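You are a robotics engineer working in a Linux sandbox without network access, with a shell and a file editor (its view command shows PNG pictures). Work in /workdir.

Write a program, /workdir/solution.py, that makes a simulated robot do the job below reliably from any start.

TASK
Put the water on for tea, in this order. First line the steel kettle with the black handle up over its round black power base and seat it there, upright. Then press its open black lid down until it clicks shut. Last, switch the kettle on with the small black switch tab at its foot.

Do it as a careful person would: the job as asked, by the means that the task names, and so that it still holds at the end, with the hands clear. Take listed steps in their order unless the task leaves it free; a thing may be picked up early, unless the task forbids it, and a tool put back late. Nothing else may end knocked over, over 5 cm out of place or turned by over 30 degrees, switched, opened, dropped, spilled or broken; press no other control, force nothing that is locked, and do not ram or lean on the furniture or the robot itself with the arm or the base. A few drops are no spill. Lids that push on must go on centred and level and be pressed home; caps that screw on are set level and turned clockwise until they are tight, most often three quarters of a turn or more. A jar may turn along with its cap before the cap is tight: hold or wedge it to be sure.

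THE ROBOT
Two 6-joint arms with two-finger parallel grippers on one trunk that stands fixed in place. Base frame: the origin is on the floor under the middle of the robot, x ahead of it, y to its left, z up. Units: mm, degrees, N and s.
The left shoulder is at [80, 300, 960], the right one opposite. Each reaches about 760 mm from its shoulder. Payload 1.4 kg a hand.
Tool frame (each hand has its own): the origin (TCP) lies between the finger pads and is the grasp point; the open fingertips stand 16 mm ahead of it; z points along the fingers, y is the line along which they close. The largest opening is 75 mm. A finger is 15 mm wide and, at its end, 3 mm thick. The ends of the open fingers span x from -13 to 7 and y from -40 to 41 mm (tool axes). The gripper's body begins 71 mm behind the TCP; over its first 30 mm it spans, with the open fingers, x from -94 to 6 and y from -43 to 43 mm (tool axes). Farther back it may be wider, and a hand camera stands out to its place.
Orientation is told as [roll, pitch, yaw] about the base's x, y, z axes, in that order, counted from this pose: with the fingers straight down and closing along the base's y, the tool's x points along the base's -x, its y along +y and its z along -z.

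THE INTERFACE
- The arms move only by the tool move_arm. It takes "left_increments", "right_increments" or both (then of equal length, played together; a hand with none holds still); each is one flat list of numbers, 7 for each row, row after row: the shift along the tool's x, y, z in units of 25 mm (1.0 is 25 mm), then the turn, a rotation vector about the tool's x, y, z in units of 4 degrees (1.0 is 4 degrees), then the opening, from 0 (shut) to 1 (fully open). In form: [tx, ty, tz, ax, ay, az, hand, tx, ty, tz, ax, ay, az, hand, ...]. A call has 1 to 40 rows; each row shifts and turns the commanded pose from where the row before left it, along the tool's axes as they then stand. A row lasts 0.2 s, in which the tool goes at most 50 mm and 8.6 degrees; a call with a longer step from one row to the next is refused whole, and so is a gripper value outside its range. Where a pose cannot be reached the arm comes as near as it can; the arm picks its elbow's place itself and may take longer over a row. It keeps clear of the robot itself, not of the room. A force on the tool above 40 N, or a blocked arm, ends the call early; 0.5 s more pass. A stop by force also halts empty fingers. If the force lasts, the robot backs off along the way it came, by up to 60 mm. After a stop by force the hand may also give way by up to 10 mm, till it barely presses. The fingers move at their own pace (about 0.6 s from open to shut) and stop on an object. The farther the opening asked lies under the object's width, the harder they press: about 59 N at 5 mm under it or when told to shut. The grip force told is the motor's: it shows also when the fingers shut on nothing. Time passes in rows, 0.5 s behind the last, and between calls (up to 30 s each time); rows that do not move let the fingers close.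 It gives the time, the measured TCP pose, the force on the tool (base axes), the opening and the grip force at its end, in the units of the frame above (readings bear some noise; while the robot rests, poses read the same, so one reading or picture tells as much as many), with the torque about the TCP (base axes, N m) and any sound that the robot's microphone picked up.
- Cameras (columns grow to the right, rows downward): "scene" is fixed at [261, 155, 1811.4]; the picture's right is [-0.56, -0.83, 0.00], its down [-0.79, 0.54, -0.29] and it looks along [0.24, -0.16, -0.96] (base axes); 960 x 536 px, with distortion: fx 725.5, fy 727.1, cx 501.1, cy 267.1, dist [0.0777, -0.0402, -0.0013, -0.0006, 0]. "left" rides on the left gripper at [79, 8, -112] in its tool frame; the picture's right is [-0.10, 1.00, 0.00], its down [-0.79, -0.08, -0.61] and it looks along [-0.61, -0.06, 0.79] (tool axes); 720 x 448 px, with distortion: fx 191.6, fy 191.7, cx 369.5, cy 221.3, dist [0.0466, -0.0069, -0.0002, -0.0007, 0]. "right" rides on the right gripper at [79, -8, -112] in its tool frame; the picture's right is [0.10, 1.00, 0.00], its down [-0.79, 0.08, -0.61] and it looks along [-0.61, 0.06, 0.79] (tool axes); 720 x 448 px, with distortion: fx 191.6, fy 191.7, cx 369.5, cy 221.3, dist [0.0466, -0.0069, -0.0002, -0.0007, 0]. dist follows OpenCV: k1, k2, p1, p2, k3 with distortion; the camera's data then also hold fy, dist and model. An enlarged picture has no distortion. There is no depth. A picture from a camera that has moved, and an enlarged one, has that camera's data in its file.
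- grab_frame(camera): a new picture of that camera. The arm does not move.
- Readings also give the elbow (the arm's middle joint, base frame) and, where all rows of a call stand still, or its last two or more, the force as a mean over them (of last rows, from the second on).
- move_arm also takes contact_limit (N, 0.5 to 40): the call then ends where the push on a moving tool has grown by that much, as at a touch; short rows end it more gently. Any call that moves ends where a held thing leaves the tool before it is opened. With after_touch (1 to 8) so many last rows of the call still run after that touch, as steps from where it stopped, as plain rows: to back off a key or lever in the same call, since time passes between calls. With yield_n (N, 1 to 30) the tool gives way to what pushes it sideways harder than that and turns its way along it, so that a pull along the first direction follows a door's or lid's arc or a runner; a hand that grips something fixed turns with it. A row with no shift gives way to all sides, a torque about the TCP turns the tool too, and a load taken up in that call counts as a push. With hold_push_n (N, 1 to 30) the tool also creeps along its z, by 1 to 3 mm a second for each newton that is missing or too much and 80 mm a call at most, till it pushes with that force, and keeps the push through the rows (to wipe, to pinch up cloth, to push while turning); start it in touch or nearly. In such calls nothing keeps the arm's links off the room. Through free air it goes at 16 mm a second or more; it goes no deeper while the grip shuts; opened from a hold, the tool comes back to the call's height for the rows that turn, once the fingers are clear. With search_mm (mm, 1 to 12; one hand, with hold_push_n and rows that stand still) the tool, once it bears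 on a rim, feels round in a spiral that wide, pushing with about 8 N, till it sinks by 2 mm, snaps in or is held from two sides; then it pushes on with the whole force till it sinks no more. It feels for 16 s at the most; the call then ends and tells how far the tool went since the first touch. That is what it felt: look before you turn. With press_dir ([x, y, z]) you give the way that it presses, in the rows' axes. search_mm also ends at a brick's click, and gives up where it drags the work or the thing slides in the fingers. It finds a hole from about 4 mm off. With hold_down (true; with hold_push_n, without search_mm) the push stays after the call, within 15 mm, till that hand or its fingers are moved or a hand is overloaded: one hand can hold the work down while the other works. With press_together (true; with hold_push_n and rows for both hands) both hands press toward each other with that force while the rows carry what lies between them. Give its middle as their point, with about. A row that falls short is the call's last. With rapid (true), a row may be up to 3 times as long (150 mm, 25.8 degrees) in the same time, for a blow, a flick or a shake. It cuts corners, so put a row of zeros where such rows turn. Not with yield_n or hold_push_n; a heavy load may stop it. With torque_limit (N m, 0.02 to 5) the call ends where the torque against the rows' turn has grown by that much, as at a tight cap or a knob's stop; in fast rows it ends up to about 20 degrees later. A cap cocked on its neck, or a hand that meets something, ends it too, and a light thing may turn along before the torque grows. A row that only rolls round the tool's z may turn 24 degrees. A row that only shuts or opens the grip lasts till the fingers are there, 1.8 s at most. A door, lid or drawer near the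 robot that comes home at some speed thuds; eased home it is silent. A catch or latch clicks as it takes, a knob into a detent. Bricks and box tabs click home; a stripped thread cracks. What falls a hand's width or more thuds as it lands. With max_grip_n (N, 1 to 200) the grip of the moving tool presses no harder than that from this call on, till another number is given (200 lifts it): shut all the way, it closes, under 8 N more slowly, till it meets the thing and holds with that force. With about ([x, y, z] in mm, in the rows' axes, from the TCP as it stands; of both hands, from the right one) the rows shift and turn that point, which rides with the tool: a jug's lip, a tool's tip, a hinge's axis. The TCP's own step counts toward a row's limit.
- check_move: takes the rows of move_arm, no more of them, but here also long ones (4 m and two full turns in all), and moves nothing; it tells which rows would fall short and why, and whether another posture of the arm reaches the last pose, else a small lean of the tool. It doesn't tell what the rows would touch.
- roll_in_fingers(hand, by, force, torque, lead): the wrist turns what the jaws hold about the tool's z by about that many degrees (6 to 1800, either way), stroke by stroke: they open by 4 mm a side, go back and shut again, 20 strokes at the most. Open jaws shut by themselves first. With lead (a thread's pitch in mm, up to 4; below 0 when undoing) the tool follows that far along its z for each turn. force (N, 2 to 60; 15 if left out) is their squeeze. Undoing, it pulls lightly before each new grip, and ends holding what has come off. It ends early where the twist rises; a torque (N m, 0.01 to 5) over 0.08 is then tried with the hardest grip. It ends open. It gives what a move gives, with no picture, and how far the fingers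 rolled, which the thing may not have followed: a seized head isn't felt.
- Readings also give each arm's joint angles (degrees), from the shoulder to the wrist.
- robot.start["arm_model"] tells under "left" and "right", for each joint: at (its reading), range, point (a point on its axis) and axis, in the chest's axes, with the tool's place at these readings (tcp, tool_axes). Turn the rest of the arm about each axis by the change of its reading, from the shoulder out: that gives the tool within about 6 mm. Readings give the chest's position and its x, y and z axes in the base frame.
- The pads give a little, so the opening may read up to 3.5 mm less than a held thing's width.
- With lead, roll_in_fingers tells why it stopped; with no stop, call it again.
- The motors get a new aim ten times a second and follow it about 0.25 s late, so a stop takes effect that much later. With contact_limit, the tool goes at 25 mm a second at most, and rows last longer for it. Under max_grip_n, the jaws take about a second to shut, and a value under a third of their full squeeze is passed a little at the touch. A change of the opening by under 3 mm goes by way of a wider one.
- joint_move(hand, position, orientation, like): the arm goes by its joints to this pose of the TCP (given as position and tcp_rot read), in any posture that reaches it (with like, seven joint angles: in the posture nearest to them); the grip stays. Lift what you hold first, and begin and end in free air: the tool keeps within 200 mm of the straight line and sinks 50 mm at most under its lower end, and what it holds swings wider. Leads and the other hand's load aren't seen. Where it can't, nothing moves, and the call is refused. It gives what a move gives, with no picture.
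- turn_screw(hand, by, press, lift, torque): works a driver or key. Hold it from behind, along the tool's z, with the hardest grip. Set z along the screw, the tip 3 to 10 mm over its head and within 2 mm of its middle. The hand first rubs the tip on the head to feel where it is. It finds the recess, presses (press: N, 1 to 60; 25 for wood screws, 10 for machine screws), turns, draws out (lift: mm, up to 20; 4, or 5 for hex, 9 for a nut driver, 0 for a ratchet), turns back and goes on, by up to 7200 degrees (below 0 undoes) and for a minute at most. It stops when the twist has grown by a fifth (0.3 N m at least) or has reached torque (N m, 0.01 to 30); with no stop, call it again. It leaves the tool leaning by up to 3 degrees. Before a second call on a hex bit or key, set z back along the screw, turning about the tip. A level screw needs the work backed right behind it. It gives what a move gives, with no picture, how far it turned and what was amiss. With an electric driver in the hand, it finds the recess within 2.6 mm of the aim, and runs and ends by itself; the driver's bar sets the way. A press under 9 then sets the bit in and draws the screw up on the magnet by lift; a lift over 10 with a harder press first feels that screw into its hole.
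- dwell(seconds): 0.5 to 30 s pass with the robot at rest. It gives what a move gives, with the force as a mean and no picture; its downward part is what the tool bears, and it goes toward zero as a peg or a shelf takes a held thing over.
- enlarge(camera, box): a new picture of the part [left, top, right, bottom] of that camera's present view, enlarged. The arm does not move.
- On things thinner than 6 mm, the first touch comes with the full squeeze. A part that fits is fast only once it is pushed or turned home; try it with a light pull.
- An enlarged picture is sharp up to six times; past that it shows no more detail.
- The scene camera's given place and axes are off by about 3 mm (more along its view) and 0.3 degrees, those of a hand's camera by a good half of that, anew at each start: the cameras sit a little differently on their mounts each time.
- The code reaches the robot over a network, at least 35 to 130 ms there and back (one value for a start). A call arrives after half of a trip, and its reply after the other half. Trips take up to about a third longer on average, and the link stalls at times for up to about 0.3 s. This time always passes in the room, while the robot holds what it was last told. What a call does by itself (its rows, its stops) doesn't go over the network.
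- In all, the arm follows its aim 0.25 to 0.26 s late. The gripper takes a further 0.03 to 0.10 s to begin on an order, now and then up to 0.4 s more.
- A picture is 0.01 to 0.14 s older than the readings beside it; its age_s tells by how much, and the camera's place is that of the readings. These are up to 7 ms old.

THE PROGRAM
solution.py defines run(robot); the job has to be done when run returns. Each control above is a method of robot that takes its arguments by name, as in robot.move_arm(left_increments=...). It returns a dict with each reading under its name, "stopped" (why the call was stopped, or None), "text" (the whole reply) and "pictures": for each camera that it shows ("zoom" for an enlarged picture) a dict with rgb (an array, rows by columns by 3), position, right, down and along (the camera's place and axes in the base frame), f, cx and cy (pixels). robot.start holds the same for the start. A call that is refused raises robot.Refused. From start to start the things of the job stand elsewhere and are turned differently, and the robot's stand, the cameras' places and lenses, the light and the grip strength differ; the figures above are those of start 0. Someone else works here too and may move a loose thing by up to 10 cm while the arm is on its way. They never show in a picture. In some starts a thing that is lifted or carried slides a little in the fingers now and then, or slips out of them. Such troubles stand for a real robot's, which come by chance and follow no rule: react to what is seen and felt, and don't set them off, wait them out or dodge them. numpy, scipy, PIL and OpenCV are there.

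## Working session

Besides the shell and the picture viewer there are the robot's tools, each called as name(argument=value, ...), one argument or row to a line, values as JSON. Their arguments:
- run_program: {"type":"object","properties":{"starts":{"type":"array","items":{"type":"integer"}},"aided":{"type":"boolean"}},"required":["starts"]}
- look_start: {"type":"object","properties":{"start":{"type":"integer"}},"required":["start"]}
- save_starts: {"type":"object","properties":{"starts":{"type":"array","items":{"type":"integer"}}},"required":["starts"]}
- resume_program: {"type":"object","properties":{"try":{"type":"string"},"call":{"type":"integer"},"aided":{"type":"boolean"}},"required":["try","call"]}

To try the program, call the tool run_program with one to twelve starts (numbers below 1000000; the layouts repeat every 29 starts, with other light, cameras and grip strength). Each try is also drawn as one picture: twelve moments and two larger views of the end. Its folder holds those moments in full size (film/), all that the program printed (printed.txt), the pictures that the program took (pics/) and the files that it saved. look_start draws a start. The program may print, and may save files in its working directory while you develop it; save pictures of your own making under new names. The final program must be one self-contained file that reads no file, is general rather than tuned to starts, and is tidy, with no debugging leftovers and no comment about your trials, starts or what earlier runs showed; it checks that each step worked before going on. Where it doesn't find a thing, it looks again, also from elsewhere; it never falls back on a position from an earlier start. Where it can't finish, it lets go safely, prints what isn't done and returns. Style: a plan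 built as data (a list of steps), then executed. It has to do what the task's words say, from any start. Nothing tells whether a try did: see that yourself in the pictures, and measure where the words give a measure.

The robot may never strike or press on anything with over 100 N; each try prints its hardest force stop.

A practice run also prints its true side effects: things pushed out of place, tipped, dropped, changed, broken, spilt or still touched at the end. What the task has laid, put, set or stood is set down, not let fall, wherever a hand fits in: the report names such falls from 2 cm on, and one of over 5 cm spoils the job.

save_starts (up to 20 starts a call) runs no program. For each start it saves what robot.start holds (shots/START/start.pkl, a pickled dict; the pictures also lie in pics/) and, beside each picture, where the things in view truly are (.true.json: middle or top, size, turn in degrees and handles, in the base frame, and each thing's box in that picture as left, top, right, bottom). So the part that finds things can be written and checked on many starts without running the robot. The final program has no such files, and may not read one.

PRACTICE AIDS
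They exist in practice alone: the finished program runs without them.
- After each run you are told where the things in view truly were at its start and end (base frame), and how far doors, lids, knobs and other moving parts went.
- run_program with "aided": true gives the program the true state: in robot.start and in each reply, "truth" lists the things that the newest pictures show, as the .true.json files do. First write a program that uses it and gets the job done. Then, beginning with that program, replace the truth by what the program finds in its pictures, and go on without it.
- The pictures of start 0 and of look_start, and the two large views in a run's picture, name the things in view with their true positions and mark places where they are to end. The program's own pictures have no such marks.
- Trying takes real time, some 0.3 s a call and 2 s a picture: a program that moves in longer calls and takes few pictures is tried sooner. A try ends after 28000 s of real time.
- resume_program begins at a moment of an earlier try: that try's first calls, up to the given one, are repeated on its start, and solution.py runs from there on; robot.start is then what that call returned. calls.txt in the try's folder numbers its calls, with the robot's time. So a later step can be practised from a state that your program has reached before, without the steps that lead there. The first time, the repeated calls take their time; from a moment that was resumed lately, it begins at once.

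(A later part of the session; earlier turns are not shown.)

```bash
cd /workdir; head -12 runs/057_start119/log.txt | cut -c1-220; echo; grep -E "survey|approach" runs/052_start90/log.txt | cut -c1-220; cat dev/reach3.py | head -40
```

```text
[1s] survey  K104/0.81 B46/0.64 | true h 0 tilt 0.1 off [-155.6 -173.4] lid 82 | est h -0 tilt 0.3/0.0 off [-157.7 -175.7]
[1s] survey  K98/0.78 K105/0.81 K104/0.81 b49/0.68 | true h 0 tilt 0.1 off [-155.6 -173.4] lid 82 | est h -1 tilt 0.3/0.0 off [-157.4 -175.9]
[24s] let_go   | true h 0 tilt 0.1 off [-155.6 -173.4] lid 82 | est h -1 tilt 0.3/0.0 off [-157.4 -175.9]
[24s] survey  K105/0.81 K104/0.81 b47/0.66 | true h 0 tilt 0.1 off [-155.6 -173.4] lid 82 | est h -1 tilt 0.2/0.0 off [-157.3 -175.9]
[24s] is_seated False  | true h 0 tilt 0.1 off [-155.6 -173.4] lid 82 | est h -1 tilt 0.2/0.0 off [-157.3 -175.9] | hand [-111.5  247.   127.9]
[26s] survey  K105/0.81 K105/0.81 b47/0.66 | true h 0 tilt 0.1 off [-155.6 -173.4] lid 82 | est h -0 tilt 0.3/0.0 off [-157.4 -175.8] | hand [-111.5  247.   127.9]
[36s] let_go   | true h 0 tilt 0.1 off [-155.6 -173.4] lid 82 | est h -0 tilt 0.3/0.0 off [-157.4 -175.8] | hand [-111.5  247.1  127.9]
[36s] survey  K104/0.81 K104/0.81 b48/0.68 | true h 0 tilt 0.1 off [-155.6 -173.4] lid 82 | est h -1 tilt 0.3/0.0 off [-157.3 -175.8] | hand [-111.5  247.1  127.9]
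[36s] is_seated False  | true h 0 tilt 0.1 off [-155.6 -173.4] lid 82 | est h -1 tilt 0.3/0.0 off [-157.3 -175.8] | hand [-111.3  247.1  127.8]
[38s] survey  K105/0.81 K105/0.81 b48/0.68 | true h 0 tilt 0.1 off [-155.6 -173.4] lid 82 | est h -0 tilt 0.3/0.0 off [-157.5 -175.8] | hand [-111.3  247.1  127.8]
[48s] let_go   | true h 0 tilt 0.1 off [-155.6 -173.4] lid 82 | est h -0 tilt 0.3/0.0 off [-157.5 -175.8] | hand [-111.3  247.1  127.8]
[48s] survey  K105/0.81 K106/0.82 b48/0.68 | true h 0 tilt 0.1 off [-155.6 -173.4] lid 82 | est h -1 tilt 0.3/0.0 off [-157.5 -175.8] | hand [-111.3  247.1  127.8]

[1s] survey  K124/0.93 B74/0.82 | true h 0 tilt 0.1 off [-155.6 -173.4] lid 82 | est h -0 tilt 0.3/0.0 off [-157.4 -175.6]
[1s] survey  K131/0.93 K125/0.94 b74/0.82 | true h 0 tilt 0.1 off [-155.6 -173.4] lid 82 | est h 1 tilt 0.3/0.0 off [-157.4 -175.6]
[21s] survey  K128/0.94 b71/0.79 | true h 0 tilt 0.1 off [-155.6 -173.4] lid 82 | est h 2 tilt 0.3/0.0 off [-157.4 -175.4]
[24s] approach   | true h 0 tilt 0.1 off [-155.6 -173.4] lid 82 | est h 2 tilt 0.3/0.0 off [-157.4 -175.4] grasp [0] q [ 38.   2. 156. -56. 114.  84.]
import sys; sys.path.insert(0,'/workdir/dev')
from lib import *
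import lib
KP=np.array([80,80,80,10,10,10.])
def gT(th,ph,u=92): return pose(rot([-ph,0,0])@aim(180-th,0,-90),[u,0,180])
def gV(psi,de,depth=28): return pose(rot([0,-4,0])@aim(90+psi,de,0),[122,0,140])@pose(np.eye(3),[0,0,depth])
def margin(kin,T,com=None,q0=None):
    best=-99
    for q0 in ([30,40,90,-45,90,0],[30,40,90,30,60,60]):
        q,e=kin.ik(T,np.array(q0,float))
        if e>1: continue
        m=kin.margin(q).min()
        if com is not None:
            F,P,A=kin.fk(q,True); tau=np.cross(A,app(F,com)-P)@[0,0,-13.]/1000
            m=min(m,kin.margin(q-np.degrees(tau/KP)).min())
        return m
    return best
if __name__=='__main__':
  G={f'T{th}/{ph}':gT(th,ph) for th,ph in ((55,0),(45,10),(45,20),(45,30))}; G.update({f'V{p}/{d}':gV(p,d) for p,d in ((0,15),(0,30),(20,30),(20,45))})
  print(' '*14+''.join(f'{k:>13}' for k in G))
  for i in range(20):
    st=pickle.load(open(f'shots/{i}/start.pkl','rb')); kin=Kin(st,'left'); T=shot_truth(i); K=kettle_pose(T); yaw=T['kettle']['yaw']%360
    b=T['kettle base']['centre']; out=''
    for k,g in G.items():
        com=app(inv(g),[5,0,80])
        B=pose(rot([0,0,215]),[b[0],b[1],777])
        out+=f' |{margin(kin,K@back(g,80)):3.0f} {margin(kin,K@g,com):3.0f} {margin(kin,up(B,25)@g,com):3.0f}'
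    print(f'{i:2d} {K[0,3]:.0f} {K[1,3]:4.0f} {yaw:.0f}'+out)
```

```bash
cd /workdir && wc -l dev/prog.py && sed -n 1,420p dev/prog.py
```

```text
1216 dev/prog.py
"""Put the water on: seat the kettle on its base, press its lid shut, switch it on.

Lengths are in mm, angles in degrees, forces in N; poses are 4 x 4 matrices. Kettle and base
are found by fitting their outlines to the pictures. The left arm does all the work, guided
by its own camera wherever it is close to something.
"""
from collections import namedtuple
from contextlib import suppress
from functools import partial

import cv2
import numpy as np
from scipy.interpolate import splev, splprep
from scipy.spatial.distance import cdist
from scipy.spatial.transform import Rotation

X, Y, Z = np.eye(3)
FINGERS_DOWN = np.diag([-1., 1, -1])
FAST, SLOW, GENTLE = 150., 60., 25.


class Trouble(Exception):
    """Something did not go as the step needs it."""


class Stopped(Trouble):
    """The arm has met something that does not give way."""


# ---------------------------------------------------------------------------- geometry

def unit(v):
    return v / np.maximum(np.linalg.norm(v, axis=-1, keepdims=True), 1e-9)


def dot(a, b):
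    return np.sum(a * b, -1)


def ring(angles):
    a = np.radians(angles)
    return np.stack([np.cos(a), np.sin(a), 0 * a], -1)


def heading(v):
    return np.degrees(np.arctan2(v[1], v[0]))


def turn(vector):
    T = np.eye(4)
    T[:3, :3] = cv2.Rodrigues(np.radians(vector))[0]
    return T


def shift(vector):
    T = np.eye(4)
    T[:3, 3] = vector
    return T


def turn_about(point, vector):
    return shift(point) @ turn(vector) @ shift(-point)


def inverse(T):
    return np.linalg.inv(T)


def apply(T, points):
    return np.asarray(points, float) @ T[:3, :3].T + T[:3, 3]


def difference(A, B):
    """The shift and the turn that lead from pose A to pose B, in their common frame."""
    spin = Rotation.from_matrix(B[:3, :3] @ A[:3, :3].T).as_rotvec(degrees=True)
    return np.r_[B[:3, 3] - A[:3, 3], spin]


def moved(T, change):
    return shift(change[:3]) @ turn_about(T[:3, 3], change[3:]) @ T


def apart(A, B):
    """Distance and angle between two poses."""
    return np.linalg.norm(difference(A, B).reshape(2, 3), axis=1)


def path(A, B, step, angle):
    """Poses that lead from A to B in equal steps of at most that length and angle."""
    count = max(1, int(np.ceil(max(apart(A, B) / [step, angle]))))
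    return [moved(A, difference(A, B) * (i + 1) / count) for i in range(count)]


def upright(position, yaw=0.):
    return shift(position) @ turn(yaw * Z)


def tilt(T):
    return np.degrees(np.arccos(min(T[2, 2], 1.)))


def pointing(towards, dip, roll):
    """A tool that points towards a heading, so far under the level, rolled about itself."""
    return turn(towards * Z) @ turn((dip + 90.) * Y) @ turn(roll * Z)


# ---------------------------------------------------------------------------- shapes
# The kettle's frame lies under the middle of its foot, with x towards the handle.

COUNTER_HEIGHT = 760.
BASE_RADIUS, BASE_HEIGHT, SEAT_HEIGHT = 90.3, 23., 16.5
KETTLE_WEIGHT, KETTLE_MIDDLE = 11., np.array([5., 0, 80])
BODY_HEIGHTS, BODY_RADII = (22, 80, 135, 190), (78.3, 73.4, 67.4, 61.7)
BAND_HEIGHT, MOUTH_HEIGHT, MOUTH_RADIUS, SPOUT_LENGTH = 16.3, 195.7, 55.6, 20.
GAUGE_SIDES = (-112., -92.)
HANDLE_KNOTS = ((60, 178.6), (85, 180.7), (107.2, 177.8), (119.5, 160), (123.6, 120),
                (126, 80), (120.3, 54.6), (100, 42.7), (76, 36.2))
HANDLE_RADIUS, GRIP_POINT = 11.1, np.array([97., 0, 180])
HINGE, LID_OPEN, LID_MIDDLE, LID_RADIUS, LID_LENGTH = np.array([61.6, 0, 199]), 82., 62.4, 58.2, 105.
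KNOB, KNOB_PROFILE = np.array([77., 0, 24]), ((5, -8), (5, -6), (11.5, 0), (11.5, 2))
TAB = turn(-60. * Z) @ shift([112., 0, 26])
TAB_SIZE = np.array([28., 25, 5])
FINGERTIP = 16 * Z


def body_radius(height):
    return np.interp(height, BODY_HEIGHTS, BODY_RADII)


def handle_line(count):
    """Points and tangents along the middle of the handle."""
    curve = splprep(np.transpose(HANDLE_KNOTS), s=0)[0]
    along = np.linspace(0, 1, count)
    (x, z), (dx, dz) = splev(along, curve), splev(along, curve, der=1)
    return np.stack([x, 0 * x, z], -1), unit(np.stack([dx, 0 * x, dz], -1))


HANDLE, HANDLE_TANGENTS = handle_line(40)


def lid_frame(angle):
    """At the hinge; x runs along the lid and z out of its top."""
    return shift(HINGE) @ turn(angle * Y) @ turn(180. * Z)


def lowest_edge(kettle):
    """The point of the foot's rim, in the kettle's frame, that is lowest at this pose."""
    return BODY_RADII[0] * unit(-kettle[2, :3] * [1, 1, 0])


def righted(kettle):
    """The kettle tipped upright about its lowest edge."""
    return turn_about(apply(kettle, lowest_edge(kettle)), tilt(kettle) * unit(np.cross(kettle[:3, 2], Z))) @ kettle


def box(low, high):
    return np.stack(np.meshgrid(*zip(low, high)), -1).reshape(-1, 3).astype(float)


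def rod(start, end, radius):
    return np.vstack([box(p - radius, p + radius) for p in (start, end)])


def kettle_parts(lid):
    """Convex parts of the kettle."""
    around = ring(np.arange(0, 360, 15))
    return [np.vstack([around * BODY_RADII[0], around * BODY_RADII[-1] + MOUTH_HEIGHT * Z]),
            apply(lid_frame(lid), around * LID_RADIUS + LID_MIDDLE * X),
            apply(TAB, box([-35, -13, -6], [14, 13, 0])),
            *(rod(a, b, HANDLE_RADIUS) for a, b in zip(HANDLE[::3], HANDLE[3::3]))]


def hand_parts(gap):
    """Convex parts of a hand in its tool frame."""
    finger = np.array([(4, 0, 17), (-9, 0, 17), (4, 3, 17), (-9, 3, 17), (8, 0, -52),
                       (8, 25, -44), (-60, 0, -45), (-60, 25, -44)]) + gap / 2 * Y
    slide = box([-94, -10, -66], [8, gap / 2 + 24, -46])
    return [finger, finger * [1, -1, 1], slide, slide * [1, -1, 1],
            box([-94, -44, -90], [8, 44, -58]), box([-80, -34, -130], [-10, 34, -80])]


CAMERA_STALK = rod(np.array([-10., 0, -120]), np.array([84., 0, -112]), 14)


STEEL, BLACK, GLOSSY, FLANK = range(4)


def edges(points, along, outward, surface, keep=True):
    """Rows of an outline: a point, the edge's direction, its outer side, the surface inside."""
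    rows = np.column_stack([*np.broadcast_arrays(points, along, outward), np.full(len(points), surface)])
    return rows[np.broadcast_to(keep, len(rows))]


def body_edges(eye):
    heights = np.linspace(26, 176, 16)
    radii, slope = body_radius(heights), -.1
    cosine = (radii + slope * (eye[2] - heights)) / np.hypot(*eye[:2])
    rows = []
    for side in (1, -1):
        out = ring(heading(eye) + side * np.degrees(np.arccos(np.clip(cosine, -1, 1))))
        plain = (abs(cosine) < .85) & ((heights < 150) | (out[:, 0] > -.8))
        rows.append(edges(out * radii[:, None] + np.outer(heights, Z), Z + slope * out, out, FLANK, plain))

    angles = np.arange(2.5, 360, 5)
    out = ring(angles)
    band = out * BODY_RADII[0] + BAND_HEIGHT * Z
    sight = unit(eye - band)
    facing = dot(sight, out - slope * Z)
    rows.append(edges(band, ring(angles + 90), out * sight[:, 2:] - np.outer(facing, Z), STEEL, facing > .04))

    spout = SPOUT_LENGTH * np.exp(-((angles - 180) / 17.3) ** 2)
    mouth = out * (MOUTH_RADIUS + spout)[:, None] + MOUTH_HEIGHT * Z
    along = unit(np.roll(mouth, -1, 0) - np.roll(mouth, 1, 0))
    rows.append(edges(mouth, along, np.cross(along, Z), BLACK, unit(eye - MOUTH_HEIGHT * Z)[2] > .6))

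    heights = np.linspace(40, 130, 8)
    for angle, side in zip(GAUGE_SIDES, (-90, 90)):
        out = ring(angle)
        gauge = np.outer(body_radius(heights), out) + np.outer(heights, Z)
        rows.append(edges(gauge, Z + slope * out, ring(angle + side), BLACK, dot(unit(eye - gauge), out - slope * Z) > .25))
    return np.vstack(rows)


def handle_and_tab_edges(eye):
    sight = unit(eye - HANDLE)
    across = unit(np.cross(HANDLE_TANGENTS, sight))
    rows = []
    for out in (across, -across):
        points = HANDLE + HANDLE_RADIUS * out
        free = np.hypot(points[:, 0], points[:, 1]) > body_radius(points[:, 2]) + 4
        rows.append(edges(points, HANDLE_TANGENTS, out, BLACK, free & (abs(dot(HANDLE_TANGENTS, sight)) < .96)))
    for out, along in ((X, Y), (Y, X), (-Y, X)):
        points = (out + np.outer(np.linspace(-.65, .65, 4), along)) * TAB_SIZE / 2
        if dot(apply(inverse(TAB), eye) - points[0], out) > 0:
            points -= TAB_SIZE * Z
        rows.append(edges(apply(TAB, points), TAB[:3, :3] @ along, TAB[:3, :3] @ out, BLACK))
    return np.vstack(rows)


def knob_edges(eye):
    """The sides of the knob's stem and head, where these stand out over the lid."""
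    sight = unit(eye - KNOB)
    out = np.outer([1, 1, 1, 1, -1, -1, -1, -1], unit(np.cross(sight, Z)))
    radii, heights = np.tile(KNOB_PROFILE, (2, 1)).T
    return edges(KNOB + out * radii[:, None] + np.outer(heights, Z), Z, out, BLACK, -.1 < sight[2] < .3)


def lid_edges(eye, angle):
    lid = lid_frame(angle)
    eye = apply(inverse(lid), eye)
    angles = np.arange(0, 360, 10)
    out = ring(angles)
    points = out * LID_RADIUS + LID_MIDDLE * X
    sight = unit(eye - points)
    points[:, 2] = np.where((dot(sight, out) > 0) == (eye[2] > 0), -1.6, 2.)
    plain = (abs(sight[:, 2]) > .4) | (angle == 0) & (sight[:, 2] > .1) & (dot(sight, out) > -.3)
    rim = edges(points, ring(angles + 90), out, BLACK, plain & (points[:, 0] > 6) & (points[:, 0] < LID_LENGTH - 3))
    points = np.outer(np.linspace(-24, 24, 6), Y) + [LID_LENGTH, 0, 2]
    front = edges(points, Y, X, BLACK, unit(eye - points)[:, 2] > .4)
    rows = np.vstack([rim, front, knob_edges(eye)])
    return np.hstack([apply(lid, rows[:, :3]), rows[:, 3:6] @ lid[:3, :3].T, rows[:, 6:9] @ lid[:3, :3].T, rows[:, 9:]])


def behind_body(points, eye, lid):
    """Which of the points the kettle's body hides from the eye, or its lid if an angle is given."""
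    ray = points[:, None] + unit(eye - points)[:, None] * np.arange(8, 260, 9)[:, None]
    hit = (np.hypot(ray[..., 0], ray[..., 1]) < body_radius(ray[..., 2]) - 1.5) & (abs(ray[..., 2] - 96.5) < 96.5)
    if lid is not None:
        ray = apply(inverse(lid_frame(lid)), ray)
        hit |= (np.hypot(ray[..., 0] - LID_MIDDLE, ray[..., 1]) < LID_RADIUS + 4) & (abs(ray[..., 2] - 3.5) < 12.5)
    return hit.any(1)


def behind_balls(points, eye, centres, radius, nearest):
    offsets = centres - points[:, None]
    depth = dot(offsets, unit(eye - points)[:, None])
    return ((depth > nearest) & (dot(offsets, offsets) - depth ** 2 < radius ** 2)).any(1)


def kettle_outline(eye, lid):
    """The edges that show from an eye given in the kettle's frame."""
    body, fittings, cover = body_edges(eye), handle_and_tab_edges(eye), lid_edges(eye, lid)
    balls = np.vstack([HANDLE, apply(TAB, np.outer([-28, -14, 0], X) - 4 * Z)])
    return np.vstack([
        body[~behind_body(body[:, :3], eye, lid) & ~behind_balls(body[:, :3], eye, balls, 16, -5)],
        fittings[~behind_body(fittings[:, :3], eye, lid) & ~behind_balls(fittings[:, :3], eye, HANDLE, 10, 6)],
        cover[~behind_body(cover[:, :3], eye, None) & ~behind_balls(cover[:, :3], eye, balls, 16, -5)]])


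def base_outline(eye):
    """The base's lower edge on the near side and its upper edge on the far side."""
    angles = np.arange(0, 360, 4)
    out = ring(angles)
    far = dot(eye - BASE_RADIUS * out, out) < 0
    return edges(BASE_RADIUS * out + np.outer(np.where(far, BASE_HEIGHT, 2.), Z), ring(angles + 90), out, GLOSSY)


# ---------------------------------------------------------------------------- pictures

class Fit(namedtuple('Fit', 'pose count share')):
    """A pose, how many points of the outline lie on edges there, and what share of those in view."""

    def merit(self):
        return self.count * self.share ** 2

    def shows(self, count, share):
        return self.count > count and self.share > share


class View:
    """A picture with its camera, and a mask of what hides things in it."""

    def __init__(self, picture):
        u, _, v = np.linalg.svd(np.transpose([picture['right'], picture['down'], picture['along']]))
        self.axes, self.eye = u @ v, np.array(picture['position'], float)
        self.focal = np.array([picture['f'], picture.get('fy', picture['f'])])
        self.centre = np.array([picture['cx'], picture['cy']])
        self.distortion = picture.get('dist', np.zeros(5))
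        self.rgb = np.asarray(picture['rgb'], np.float32)
        low, high = self.rgb.min(2), self.rgb.max(2)
        self.layers = cv2.GaussianBlur(np.dstack([low, high, 1.4 * high - low]), (0, 0), .8)
        self.darkness = .6 * np.median(high)
        self.free = np.zeros(low.shape, np.uint8)
        self.free[3:-3, 3:-3] = 1

    def pixels(self, points):
        p = (points - self.eye) @ self.axes
        depth = np.maximum(p[..., 2], 1.)
        x, y = p[..., 0] / depth, p[..., 1] / depth
        k1, k2, p1, p2, k3 = self.distortion
        r = np.minimum(x * x + y * y, 6.)
        gain = 1 + r * (k1 + r * (k2 + r * k3))
        bent = [x * gain + 2 * p1 * x * y + p2 * (r + 2 * x * x), y * gain + p1 * (r + 2 * y * y) + 2 * p2 * x * y]
        return np.stack(bent, -1) * self.focal + self.centre

    def scale(self, point):
        """Pixels to a mm at that point."""
        return self.focal[0] / max((point - self.eye) @ self.axes[:, 2], 50.)

    def hide(self, parts, margin):
        """Masks convex parts, widened by a margin in mm."""
        for points in parts:
            hull = cv2.convexHull(np.clip(self.pixels(points), -3000, 3000).astype(np.int32))
            cv2.fillConvexPoly(self.free, hull, 0)
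            cv2.polylines(self.free, [hull], True, 0, 1 + int(2 * margin * self.scale(points.mean(0))))

    @staticmethod
    def sample(layer, pixels):
        if not pixels.size:
            return np.zeros(pixels.shape[:2] + layer.shape[2:])
        return cv2.remap(layer, pixels.astype(np.float32), None, cv2.INTER_LINEAR)

    def shade(self, pixels, surface):
        """Steel is told by its paleness, black by its darkness, glossy black also by its lack of colour."""
        return np.choose(surface.astype(int), np.moveaxis(self.sample(self.layers, pixels), -1, 0), mode='wrap')

    @staticmethod
    def rise(inner, outer, surface):
        """The step in shade that a surface's edge should have; a steel flank in shadow may be the darker side."""
        step = outer - inner
        return np.choose(surface.astype(int), [-step, step, step, np.maximum(-step, .6 * step)])

    def scores(self, outline, pose, offsets, width):
        """How well the outline's contrasts show, with the thing shifted by each of the offsets."""
        rows = outline(apply(inverse(pose), self.eye))
        points, surface = apply(pose, rows[:, :3]), rows[:, 9]
        across = unit(np.cross(rows[:, 3:6] @ pose[:3, :3].T, self.eye - points))
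        across *= width * np.sign(dot(across, rows[:, 6:9] @ pose[:3, :3].T))[:, None]
        inner, outer = (self.pixels(p + offsets[:, None]) for p in (points - across, points + across))
        shown = self.sample(self.free, inner) * self.sample(self.free, outer)
        inner, outer = self.shade(inner, surface), self.shade(outer, surface)
        contrast = self.rise(inner, outer, surface) / (inner + outer + 30)
        return np.sum(np.clip(contrast, -.2, .35) * shown, 1) / max(len(rows), 1)

    def best_edges(self, pixels, normals, surface, reach):
        """For each point, the offset along its normal to the likeliest edge, and that edge's contrast."""
        steps = np.arange(-reach - 2, reach + 2.1, .5)
        profile = self.shade(pixels[:, None] + normals[:, None] * steps[:, None], surface[:, None])
        rise = self.rise(profile[:, :-6], profile[:, 6:], surface[:, None])
        contrast, steps = rise / ((profile[:, 6:] + profile[:, :-6]) / 2 + 25), steps[3:-3]
        peak = (rise[:, 1:-1] >= rise[:, 2:]) & (rise[:, 1:-1] > rise[:, :-2])
        merit = peak * np.clip(contrast[:, 1:-1], 0, .6) * np.exp(-.5 * (steps[1:-1] / (.8 * reach)) ** 2)
        row, best = np.arange(len(pixels)), merit.argmax(1) + 1
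        before, at, after = (rise[row, best + i] for i in (-1, 0, 1))
        offsets = steps[best] + .25 * np.clip((before - after) / np.minimum(before - 2 * at + after, -1e-6), -1, 1)
        shown = self.sample(self.free, (pixels + normals * offsets[:, None])[None])[0]
        return offsets, contrast[row, best] * (merit.max(1) > 0) * shown

    def fit(self, outline, pose, prior, spread, reaches=(10, 8, 6, 4, 3, 3)):
        """Draws the outline onto the picture's edges; spread tells how far to trust the prior pose."""
        trust = np.asarray(spread, float) ** -2
        for reach in reaches:
            rows = outline(apply(inverse(pose), self.eye))
            rows = rows[self.sample(self.free, self.pixels(apply(pose, rows[:, :3]))[None])[0] > 0]
            if len(rows) < 8:
                return Fit(pose, 0, 0.)
            points = apply(pose, rows[:, :3])
            pixels = self.pixels(points)
            along, outward = (self.pixels(points + rows[:, i:i + 3] @ pose[:3, :3].T) - pixels for i in (3, 6))
            normals = unit(along[:, ::-1] * [1, -1])
            normals *= np.where(dot(normals, outward) < 0, -1, 1)[:, None]
            offsets, contrast = self.best_edges(pixels, normals, rows[:, 9], reach)

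            motions = [X, Y, Z] + [np.cross(np.radians(axis), points - pose[:3, 3]) for axis in (X, Y, Z)]
            slopes = np.stack([dot(self.pixels(points + .1 * m) - pixels, normals) / .1 for m in motions], 1)
            worth = np.clip((contrast - .08) / .3, 0, 1) / max(reach / 3, 1) ** 2
            change = np.zeros(6)
            for width in np.maximum(reach / np.array([1, 2, 4, 4]), .8):
                weights = worth / (1 + ((offsets - slopes @ change) / width) ** 2) ** 2
                change = np.linalg.solve(slopes.T @ (slopes * weights[:, None]) + np.diag(trust),
                                         slopes.T @ (weights * offsets) + trust * difference(pose, prior))
            pose = moved(pose, change)
        matched = (contrast > .12) & (abs(offsets - slopes @ change) < 1.5)
        lightest = self.sample(self.layers[..., 1], pixels[:, None] + normals[:, None] * np.c_[-2:3]).max(1)
        black_on_black = (rows[:, 9] == BLACK) & (lightest < self.darkness) & ~matched
        return Fit(pose, int(matched.sum()), matched.sum() / max(np.sum(~black_on_black), 1))

    def search(self, outline, poses, offsets, width, spread, tries):
        """Fits the outline from the first pose, and from the most promising of all poses and offsets."""
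        starts = []
```

save_starts(
  starts=[119],
)

```text
shots/119: start.pkl, pics/000_scene.true.json, pics/000_right.true.json, pics/000_left.true.json
```

```bash
cd /workdir && sed -n 420,800p dev/prog.py
```

```text
        starts = []
        for pose in poses:
            scores = self.scores(outline, pose, offsets, width)
            starts.append((scores.max(), shift(offsets[scores.argmax()]) @ pose))
        starts.sort(key=lambda start: -start[0])
        fits = [self.fit(outline, pose, pose, spread) for _, pose in [(0, poses[0])] + starts[:tries]]
        return max(fits, key=Fit.merit)


def lattice(extent, step):
    """Offsets that fill a box of these half sizes."""
    axes = [step * np.arange(-(e // step), e // step + 1) for e in extent]
    return np.stack(np.meshgrid(*axes), -1).reshape(-1, 3).astype(float)


# ---------------------------------------------------------------------------- the arms

class Linkage:
    """The kinematics of one arm."""

    def __init__(self, start, hand):
        model, chest = start['arm_model'][hand], shift(start['chest position'])
        chest[:3, :3] = np.transpose(start['chest axes'])
        self.used = np.ptp(model['range'], axis=1) > 0
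        self.rest, limits, points, axes = (np.array(model[k])[self.used] for k in ('at', 'range', 'point', 'axis'))
        self.low, self.high = limits.T
        self.points, self.axes = apply(chest, points), unit(axes @ chest[:3, :3].T)
        self.tool = chest @ shift(model['tcp'])
        self.tool[:3, :3] = Rotation.from_matrix(chest[:3, :3] @ np.transpose(model['tool_axes'])).as_matrix()

    def chain(self, joints):
        """The tool's pose, and a point and the direction of each joint's axis."""
        T, points, axes = np.eye(4), [], []
        for point, axis, angle in zip(self.points, self.axes, joints - self.rest):
            points.append(apply(T, point))
            axes.append(T[:3, :3] @ axis)
            T = T @ turn_about(point, axis * angle)
        return T @ self.tool, np.array(points), np.array(axes)

    def solve(self, pose, joints):
        """The joint angles that come nearest to a pose from the given ones, and what they miss it by."""
        lever = 200.
        for _ in range(60):
            tool, points, axes = self.chain(joints)
            miss = difference(tool, pose) * np.repeat([1, np.radians(lever)], 3)
            if np.linalg.norm(miss) < .05:
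                break
            slopes = np.vstack([np.cross(axes, tool[:3, 3] - points).T, lever * axes.T])
            step = np.degrees(np.linalg.solve(slopes.T @ slopes + 100 * np.eye(6), slopes.T @ miss))
            joints = np.clip(joints + step * min(1, 20 / abs(step).max()), self.low, self.high)
        return joints, np.linalg.norm(miss)

    def links(self, joints):
        """Convex parts around the arm from its shoulder to its wrist."""
        points = self.chain(joints)[1]
        return [rod(points[i], points[i + 1], radius) for i, radius in ((1, 50), (2, 42), (3, 36), (4, 36))]


class Arm:
    """Drives an arm so that the sag and the friction of its soft joints are made up for."""

    STIFFNESS = np.radians([80e3, 80e3, 80e3, 10e3, 10e3, 10e3])
    FRICTION = np.array([.15, .62, .42, .3, .2, .25])
    LOAD_FRICTION = np.array([.08, .08, .08, .01, .01, .01])
    UNLOADED = (np.zeros(3), np.zeros(3))

    def __init__(self, robot, hand):
        self.robot, self.hand, self.linkage = robot, hand, Linkage(robot.start, hand)
        self.clicks, self.opening, self.load, self.bias = 0, 1., self.UNLOADED, np.zeros(6)
        self.read(robot.start)
        self.command = self.pose

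    def read(self, reply):
        self.gap = reply[self.hand + '_finger_gap']
        self.pose = shift(reply[self.hand + '_position'])
        self.pose[:3, :3] = Rotation.from_euler('xyz', reply[self.hand + '_tcp_rot'], True).as_matrix() @ FINGERS_DOWN
        angles = np.array(reply[self.hand + '_joint angles'])[self.linkage.used]
        self.joints = self.linkage.solve(self.pose, angles)[0]
        self.clicks += any(line.startswith('heard') and 'click' in line for line in reply['text'].splitlines())

    def parts(self, joints=None, tool=None):
        """Convex parts of arm and hand, as they stand or at other joint angles."""
        joints = self.joints if joints is None else joints
        tool = self.linkage.chain(joints)[0] if tool is None else tool
        return self.linkage.links(joints) + [apply(tool, part) for part in hand_parts(self.gap) + [CAMERA_STALK]]

    def sag(self, joints, load):
        """How far the command must lead each joint to bear a load: a force, and its point in the tool."""
        tool, points, axes = self.linkage.chain(joints)
        return -np.cross(axes, apply(tool, load[1]) - points) @ load[0] / self.STIFFNESS

    def leeway(self, pose, load=UNLOADED):
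        """The least room that any joint has left at this pose; below zero where it is out of reach."""
        joints, miss = min((self.linkage.solve(pose, seed) for seed in (self.joints, self.linkage.rest)),
                           key=lambda solution: round(solution[1]))
        both = np.array([joints, joints + self.sag(joints, load)])
        return min((both - self.linkage.low).min(), (self.linkage.high - both).min()) if miss < 1 else -miss

    def finish(self, reply):
        self.read(reply)
        if reply['stopped']:
            self.command = self.pose
            raise Stopped(reply['stopped'])

    def send_rows(self, rows, **options):
        for first in range(0, len(rows), 40):
            increments = [float(x) for row in rows[first:first + 40] for x in (*row, self.opening)]
            self.finish(self.robot.move_arm(**{self.hand + '_increments': increments}, **options))

    def send_line(self, command, speed):
        poses = [self.command] + path(self.command, command, min(speed * .2, 45), min(speed * .05, 8))
        self.command = command
        self.send_rows([difference(np.eye(4), inverse(a) @ b) / np.repeat([25, 4], 3) for a, b in zip(poses, poses[1:])])

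    def send_joints(self, command, joints):
        like = np.zeros(len(self.linkage.used))
        like[self.linkage.used] = joints
        angles = Rotation.from_matrix(command[:3, :3] @ FINGERS_DOWN).as_euler('xyz', True)
        try:
            reply = self.robot.joint_move(hand=self.hand, position=command[:3, 3].tolist(),
                                          orientation=angles.tolist(), like=like.tolist())
        except self.robot.Refused:
            self.send_line(command, SLOW)
        else:
            self.command = command
            self.finish(reply)

    def drive(self, goal, speed=None, touching=False):
        """Goes to joint angles: in a straight line if a speed (mm/s) is given, else by the joints."""
        before, sag = self.joints, self.sag(goal, self.load)
        friction = self.FRICTION + self.LOAD_FRICTION * abs(sag)
        aim = goal + sag + self.bias + friction * np.clip((goal - before) / .3, -1, 1)
        aim = np.clip(aim, self.linkage.low + .5, self.linkage.high - .5)
        command = self.linkage.chain(aim)[0]
        if speed:
            self.send_line(command, speed)
        else:
            self.send_joints(command, aim)
        if not touching:
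            sliding = np.clip((self.joints - before) / .3, -1, 1)
            lag = aim - self.joints - self.sag(self.joints, self.load) - friction * sliding
            slack = friction * (1 - abs(sliding))
            self.bias = np.clip(self.bias + .5 * (np.clip(self.bias, lag - slack, lag + slack) - self.bias), -6, 6)

    def sweep(self, goal):
        """Goes a long way by the joints, in stages."""
        stages = int(abs(goal - self.joints).max() // 30) + 1
        for joints in np.linspace(self.joints, goal, stages + 1)[1:]:
            self.drive(joints)

    def go(self, pose, speed=None, touching=False):
        self.drive(self.linkage.solve(pose, self.joints)[0], speed, touching)

    def go_exactly(self, pose, speed):
        for _ in range(3):
            self.go(pose, speed)
            if (apart(self.pose, pose) < [1.5, .7]).all():
                break

    def relax(self):
        """Stops bearing or pressing anything."""
        self.load, self.bias = self.UNLOADED, np.zeros(6)
        with suppress(Stopped):
            self.go(self.pose, SLOW, touching=True)

    def set_opening(self, opening, squeeze=200):
        self.opening = opening
        self.send_rows([np.zeros(6)] * 5, max_grip_n=squeeze)


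# ---------------------------------------------------------------------------- the job

def handle_grasp(skew, roll, side=1):
    """Fingers above and below the handle's top bar, so that the kettle cannot swing in them.

    They come in skew to the bar, from one side or the other, which keeps them off the open lid.
    A roll about the bar leaves the wrist room to bear the weight, but makes the hold less firm.
    """
    return shift(GRIP_POINT) @ turn(-side * roll * X) @ pointing(180. - side * skew, 0, -side * 90.)


def fingertip(place, direction):
    return shift(place) @ direction @ shift(-FINGERTIP)


def knob_pinch(direction, lid):
    """Fingers on the lid's knob; they turn with the lid only as far as the knob cannot pivot in them."""
    turned = turn(lid * Y) @ direction @ turn(-lid * direction[1, 1] * Y)
    return fingertip(apply(lid_frame(lid), KNOB), turned) @ shift([2, 0, 11])


def way_to_knob(direction):
    pinch = knob_pinch(direction, 0)
    return shift(-170 * direction[:3, 2] * [1, 1, 0] + 10 * Z) @ pinch, pinch @ shift(-45 * Z), pinch


CARRYING_GRASPS = [handle_grasp(45, 15), handle_grasp(54, 10)]
TURNING_GRASPS = CARRYING_GRASPS + [handle_grasp(45, 15, -1), handle_grasp(54, 10, -1), handle_grasp(42, 22)]
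TURNS = (0, 25, -25, 40, -40, 55, -55)
LID_FINGERS = [pointing(towards, dip, -90.) for dip in (30, 24, 17) for towards in (165, 150)]
KNOB_FINGERS = [pointing(towards, dip, 0.) for dip in (32, 24) for towards in (105, 120, 135, 220)]
LID_LIFTS = (81, 88, 75, 84)  # the lid stays up only if let go near its stop, and the hand is no gauge of that
TAB_FINGERS = [pointing(185, dip, 0.) for dip in (55, 48, 42)]
GRASP_OPENING, KNOB_OPENING, STAND_OFF, CARRY_HEIGHT = .75, .6, 95., 38.
HANDLE_FROM_ARM = 226.
SWINGS = lattice([10, 30, 20], 10) - 10 * Y
WORK_AREA = lattice([220, 330, 0], 110) + [600, 50, 0]


class Job:
    """What is known of kettle and base, and the moves of which the plan is made."""

    def __init__(self, robot):
        self.robot, self.arm, self.idle_arm = robot, Arm(robot, 'left'), Arm(robot, 'right')
        self.counter, self.lid = COUNTER_HEIGHT, LID_OPEN
        self.kettle = self.base = None  # in the room, as the scene camera has them
        self.near = None  # the kettle as the hand's camera and the arm's readings have it
        self.grasp, self.grip = CARRYING_GRASPS[0], None  # the hand in the kettle's frame, as meant and as it holds
        self.free_place = None  # where it last stood on the counter, clear of the base
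        self.close_by, self.lid_lifts = False, list(LID_LIFTS)

    # -- looking

    def hand_view(self):
        view = View(self.robot.grab_frame(camera=self.arm.hand)['pictures'][self.arm.hand])
        view.hide([apply(self.arm.pose, part) for part in hand_parts(self.arm.gap)], 1.5)
        return view

    def scene_view(self, around=None):
        """The scene camera's picture, whole or enlarged about some points, with the arms masked."""
        if around is None:
            view = View(self.robot.grab_frame(camera='scene')['pictures']['scene'])
        else:
            whole = View(self.robot.start['pictures']['scene'])
            pixels = np.clip(whole.pixels(around), 0, whole.free.shape[::-1])
            frame = [int(x) for x in (*pixels.min(0), *pixels.max(0))]
            view = View(self.robot.enlarge(camera='scene', box=frame)['pictures']['zoom'])
        held = self.grip is not None
        view.hide(self.arm.parts(tool=self.kettle @ self.grip if held else None), 4 if held else 12)
        view.hide(self.idle_arm.parts(), 12)
        return view

    def find_kettle(self, view, poses, offsets, width, spread, tries):
        """The best fit of the kettle; the lid is taken to have moved where it fits clearly better so."""
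        same, moved_lid = (partial(kettle_outline, lid=lid) for lid in (self.lid, LID_OPEN - self.lid))
        found = view.search(same, poses, offsets, width, spread, tries)
        if found.share > .8 and len(poses) == 1:
            other = view.fit(moved_lid, found.pose, found.pose, spread)
        else:
            other = view.search(moved_lid, [found.pose] + poses, offsets, width, spread, tries)
        rival = view.fit(same, other.pose, other.pose, spread, (3, 3))
        if other.share > .8 and other.merit() > 1.12 * max(found.merit(), rival.merit(), 29):
            self.lid, found = LID_OPEN - self.lid, other
        return found

    def spot_kettle(self, view, slack):
        """The standing kettle as it stood if it still shows so, or else turned or anywhere on the counter."""
        spread, yaws = [30, 30, 8 * slack, 3 * slack, 3 * slack, 15], range(0, 360, 12)
        nearby, found = lattice([20, 20, 0], 5), Fit(None, 0, 0.)
        if self.kettle is not None:
            height = SEAT_HEIGHT if self.base is not None and self.gap_to_base() < BASE_RADIUS else 0.
            found = self.find_kettle(view, [self.standing(height)], nearby, 4 * slack, spread, 1)
            if found.shows(45, .92):
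                return found.pose
        if not found.shows(45, .8):
            poses = [upright(place + self.counter * Z, yaw) for place in WORK_AREA for yaw in yaws]
            outline = partial(kettle_outline, lid=self.lid)
            found = view.search(outline, poses, lattice([50, 50, 0], 10), 6 * slack, spread, 8)
        poses = [found.pose] + [upright(found.pose[:3, 3], yaw) for yaw in yaws]
        found = self.find_kettle(view, poses, nearby, 4 * slack, spread, 6)
        return found.pose if found.shows(45, .65) else None

    def spot_base(self, view, places):
        """The base where it was if it still shows there, or else near one of the places."""
        view.hide([apply(self.kettle, part) for part in kettle_parts(self.lid)], 4)
        flat = [.1, .01, .01, .01]
        if self.base is not None:
            before = upright([*self.base[:2, 3], self.counter])
            found = view.fit(base_outline, before, before, [2, 2, *flat], (5, 4, 3, 3))
            if found.shows(15, .5):
                return found.pose
        poses = [upright([x, y, self.counter]) for x, y, _ in places]
        found = view.search(base_outline, poses, lattice([56, 56, 0], 7), 6, [30, 30, *flat], 5)
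        inside = view.pixels(apply(found.pose, ring(np.arange(0, 360, 20)) * 50 + SEAT_HEIGHT * Z))[None]
        light = view.sample(view.layers[..., 1], inside)[view.sample(view.free, inside) > 0]
        dark = len(light) > 3 and np.median(light) < view.darkness
        return found.pose if found.shows(24, .55) and dark else None

    def look_out(self, yaw):
        """Holds the hand high and near the shoulder, where it hides nothing and sees the counter."""
        place = self.arm.linkage.points[1] + 330 * ring(yaw) + 230 * Z
        self.swing(shift(place) @ pointing(yaw, 30, 0.), 100)

    def survey(self):
        """Finds kettle and base with the scene camera; failing that, from elsewhere and with the hand's."""
        kettle = base = None
        for yaw, camera in ((None, 'scene'), (-50, 'scene'), (10, 'scene'), (-25, 'hand'), (-50, 'hand')):
            if yaw is not None:
                self.look_out(yaw)
            view = self.scene_view() if camera == 'scene' else self.hand_view()
            if kettle is None:
                kettle = self.spot_kettle(view, 1 if camera == 'scene' else 2)
                if kettle is not None and self.kettle is None:
                    self.counter = kettle[2, 3]
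            if kettle is not None:
                self.kettle = kettle
                base = self.spot_base(view, WORK_AREA)
                if base is None and self.base is not None and self.gap_to_base() < BASE_RADIUS:
                    base = self.base
            if base is not None:
                self.base = base
                return
        raise Trouble('the kettle was not found' if kettle is None else 'the base was not found')

    def gauge_counter(self):
        """Takes the counter's height from the kettle where it first stands, seen enlarged as it will be later."""
        if self.free_place is None:
            self.look_over()
            self.counter = self.kettle[2, 3]
            self.survey()
            self.free_place = self.standing(0.)

    def look_close(self, doubt=10, turn_doubt=4):
        """Finds the kettle with the hand's camera, within about that many mm of where it is expected."""
        view = self.hand_view()
        axes = (Y, self.grasp[:3, 1] * np.sign(self.grasp[1, 1]))
        swung = [self.near @ turn_about(GRIP_POINT, angle * axis) for angle in range(-42, 20, 6) for axis in axes]
        askew = [turn_about(view.eye, 5 * axis) @ self.near for axis in (X, Y, Z, -X, -Y, -Z)]
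        fits = []
        for poses, extent in (([], doubt), (swung, 10), (askew, max(doubt, 35))):
            offsets = lattice([extent] * 3, 5)
            fits.append(self.find_kettle(view, [self.near] + poses, offsets, 4, np.repeat([20, turn_doubt], 3), 4))
            if fits[-1].shows(24, .8):
                break
        found = max(fits, key=lambda fit: fit.merit() * (1.3 if fit is fits[0] else 1))
        if found.merit() < 16 or found.share < .62:
            raise Trouble('the hand does not see the kettle where it was')
        self.near = found.pose
        return view

    def look_under(self, view):
        """Places the base relative to the kettle, from a hand's view in which the kettle was just found."""
        view.hide([apply(self.near, part) for part in kettle_parts(self.lid)], 2)
        to_hand = self.near @ inverse(self.kettle)
        expected = to_hand @ upright([*self.base[:2, 3], self.counter])
        for extent, doubt, count, share in ((20, 20, 15, .55), (0, 2, 8, .7), (110, 20, 25, .7)):
            found = view.search(base_outline, [expected], lattice([extent, extent, 0], 4), 4,
                                [doubt, doubt, 3, 1, 1, .01], 1)
            if found.shows(count, share):
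                self.base = inverse(to_hand) @ found.pose
                return True
        return False

    def look_over(self):
        """Finds the kettle with the scene camera, enlarged to take in the base as well."""
        view = self.scene_view(np.vstack([apply(self.kettle, box([-100, -120, 0], [140, 100, 300])),
                                          self.base[:3, 3] + box([-150, -150, 0], [150, 150, 0])]))
        found = self.find_kettle(view, [self.kettle], lattice([12, 12, 0], 4), 4, [15, 15, 8, 3, 3, 4], 1)
        if found.share < .75 and self.grip is not None:
            poses = [self.kettle @ turn_about(GRIP_POINT, swing) for swing in SWINGS]
            swung = self.find_kettle(view, poses, lattice([24, 24, 0], 8), 6, [20, 20, 12, 8, 8, 8], 8)
            found = swung if swung.shows(50, .8) else found
        if found.shows(35, .6):
            self.kettle = found.pose
        return view

    def sees_base(self, hand_view, scene_view):
        """Finds the base anew: with the hand's camera once the kettle is over it, or else from above."""
        if self.gap_to_base() < 50 and self.look_under(hand_view):
            return True
        base = self.spot_base(scene_view, self.base[:3, 3] + lattice([110, 110, 0], 110))
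        self.base = self.base if base is None else base
        return base is not None

    def standing(self, height):
        """The kettle where it is, but upright and at that height over the counter."""
        return upright([*self.kettle[:2, 3], self.counter + height], heading(self.kettle[:3, 0]))

    def gap_to_base(self):
        return np.linalg.norm(self.kettle[:2, 3] - self.base[:2, 3])
```

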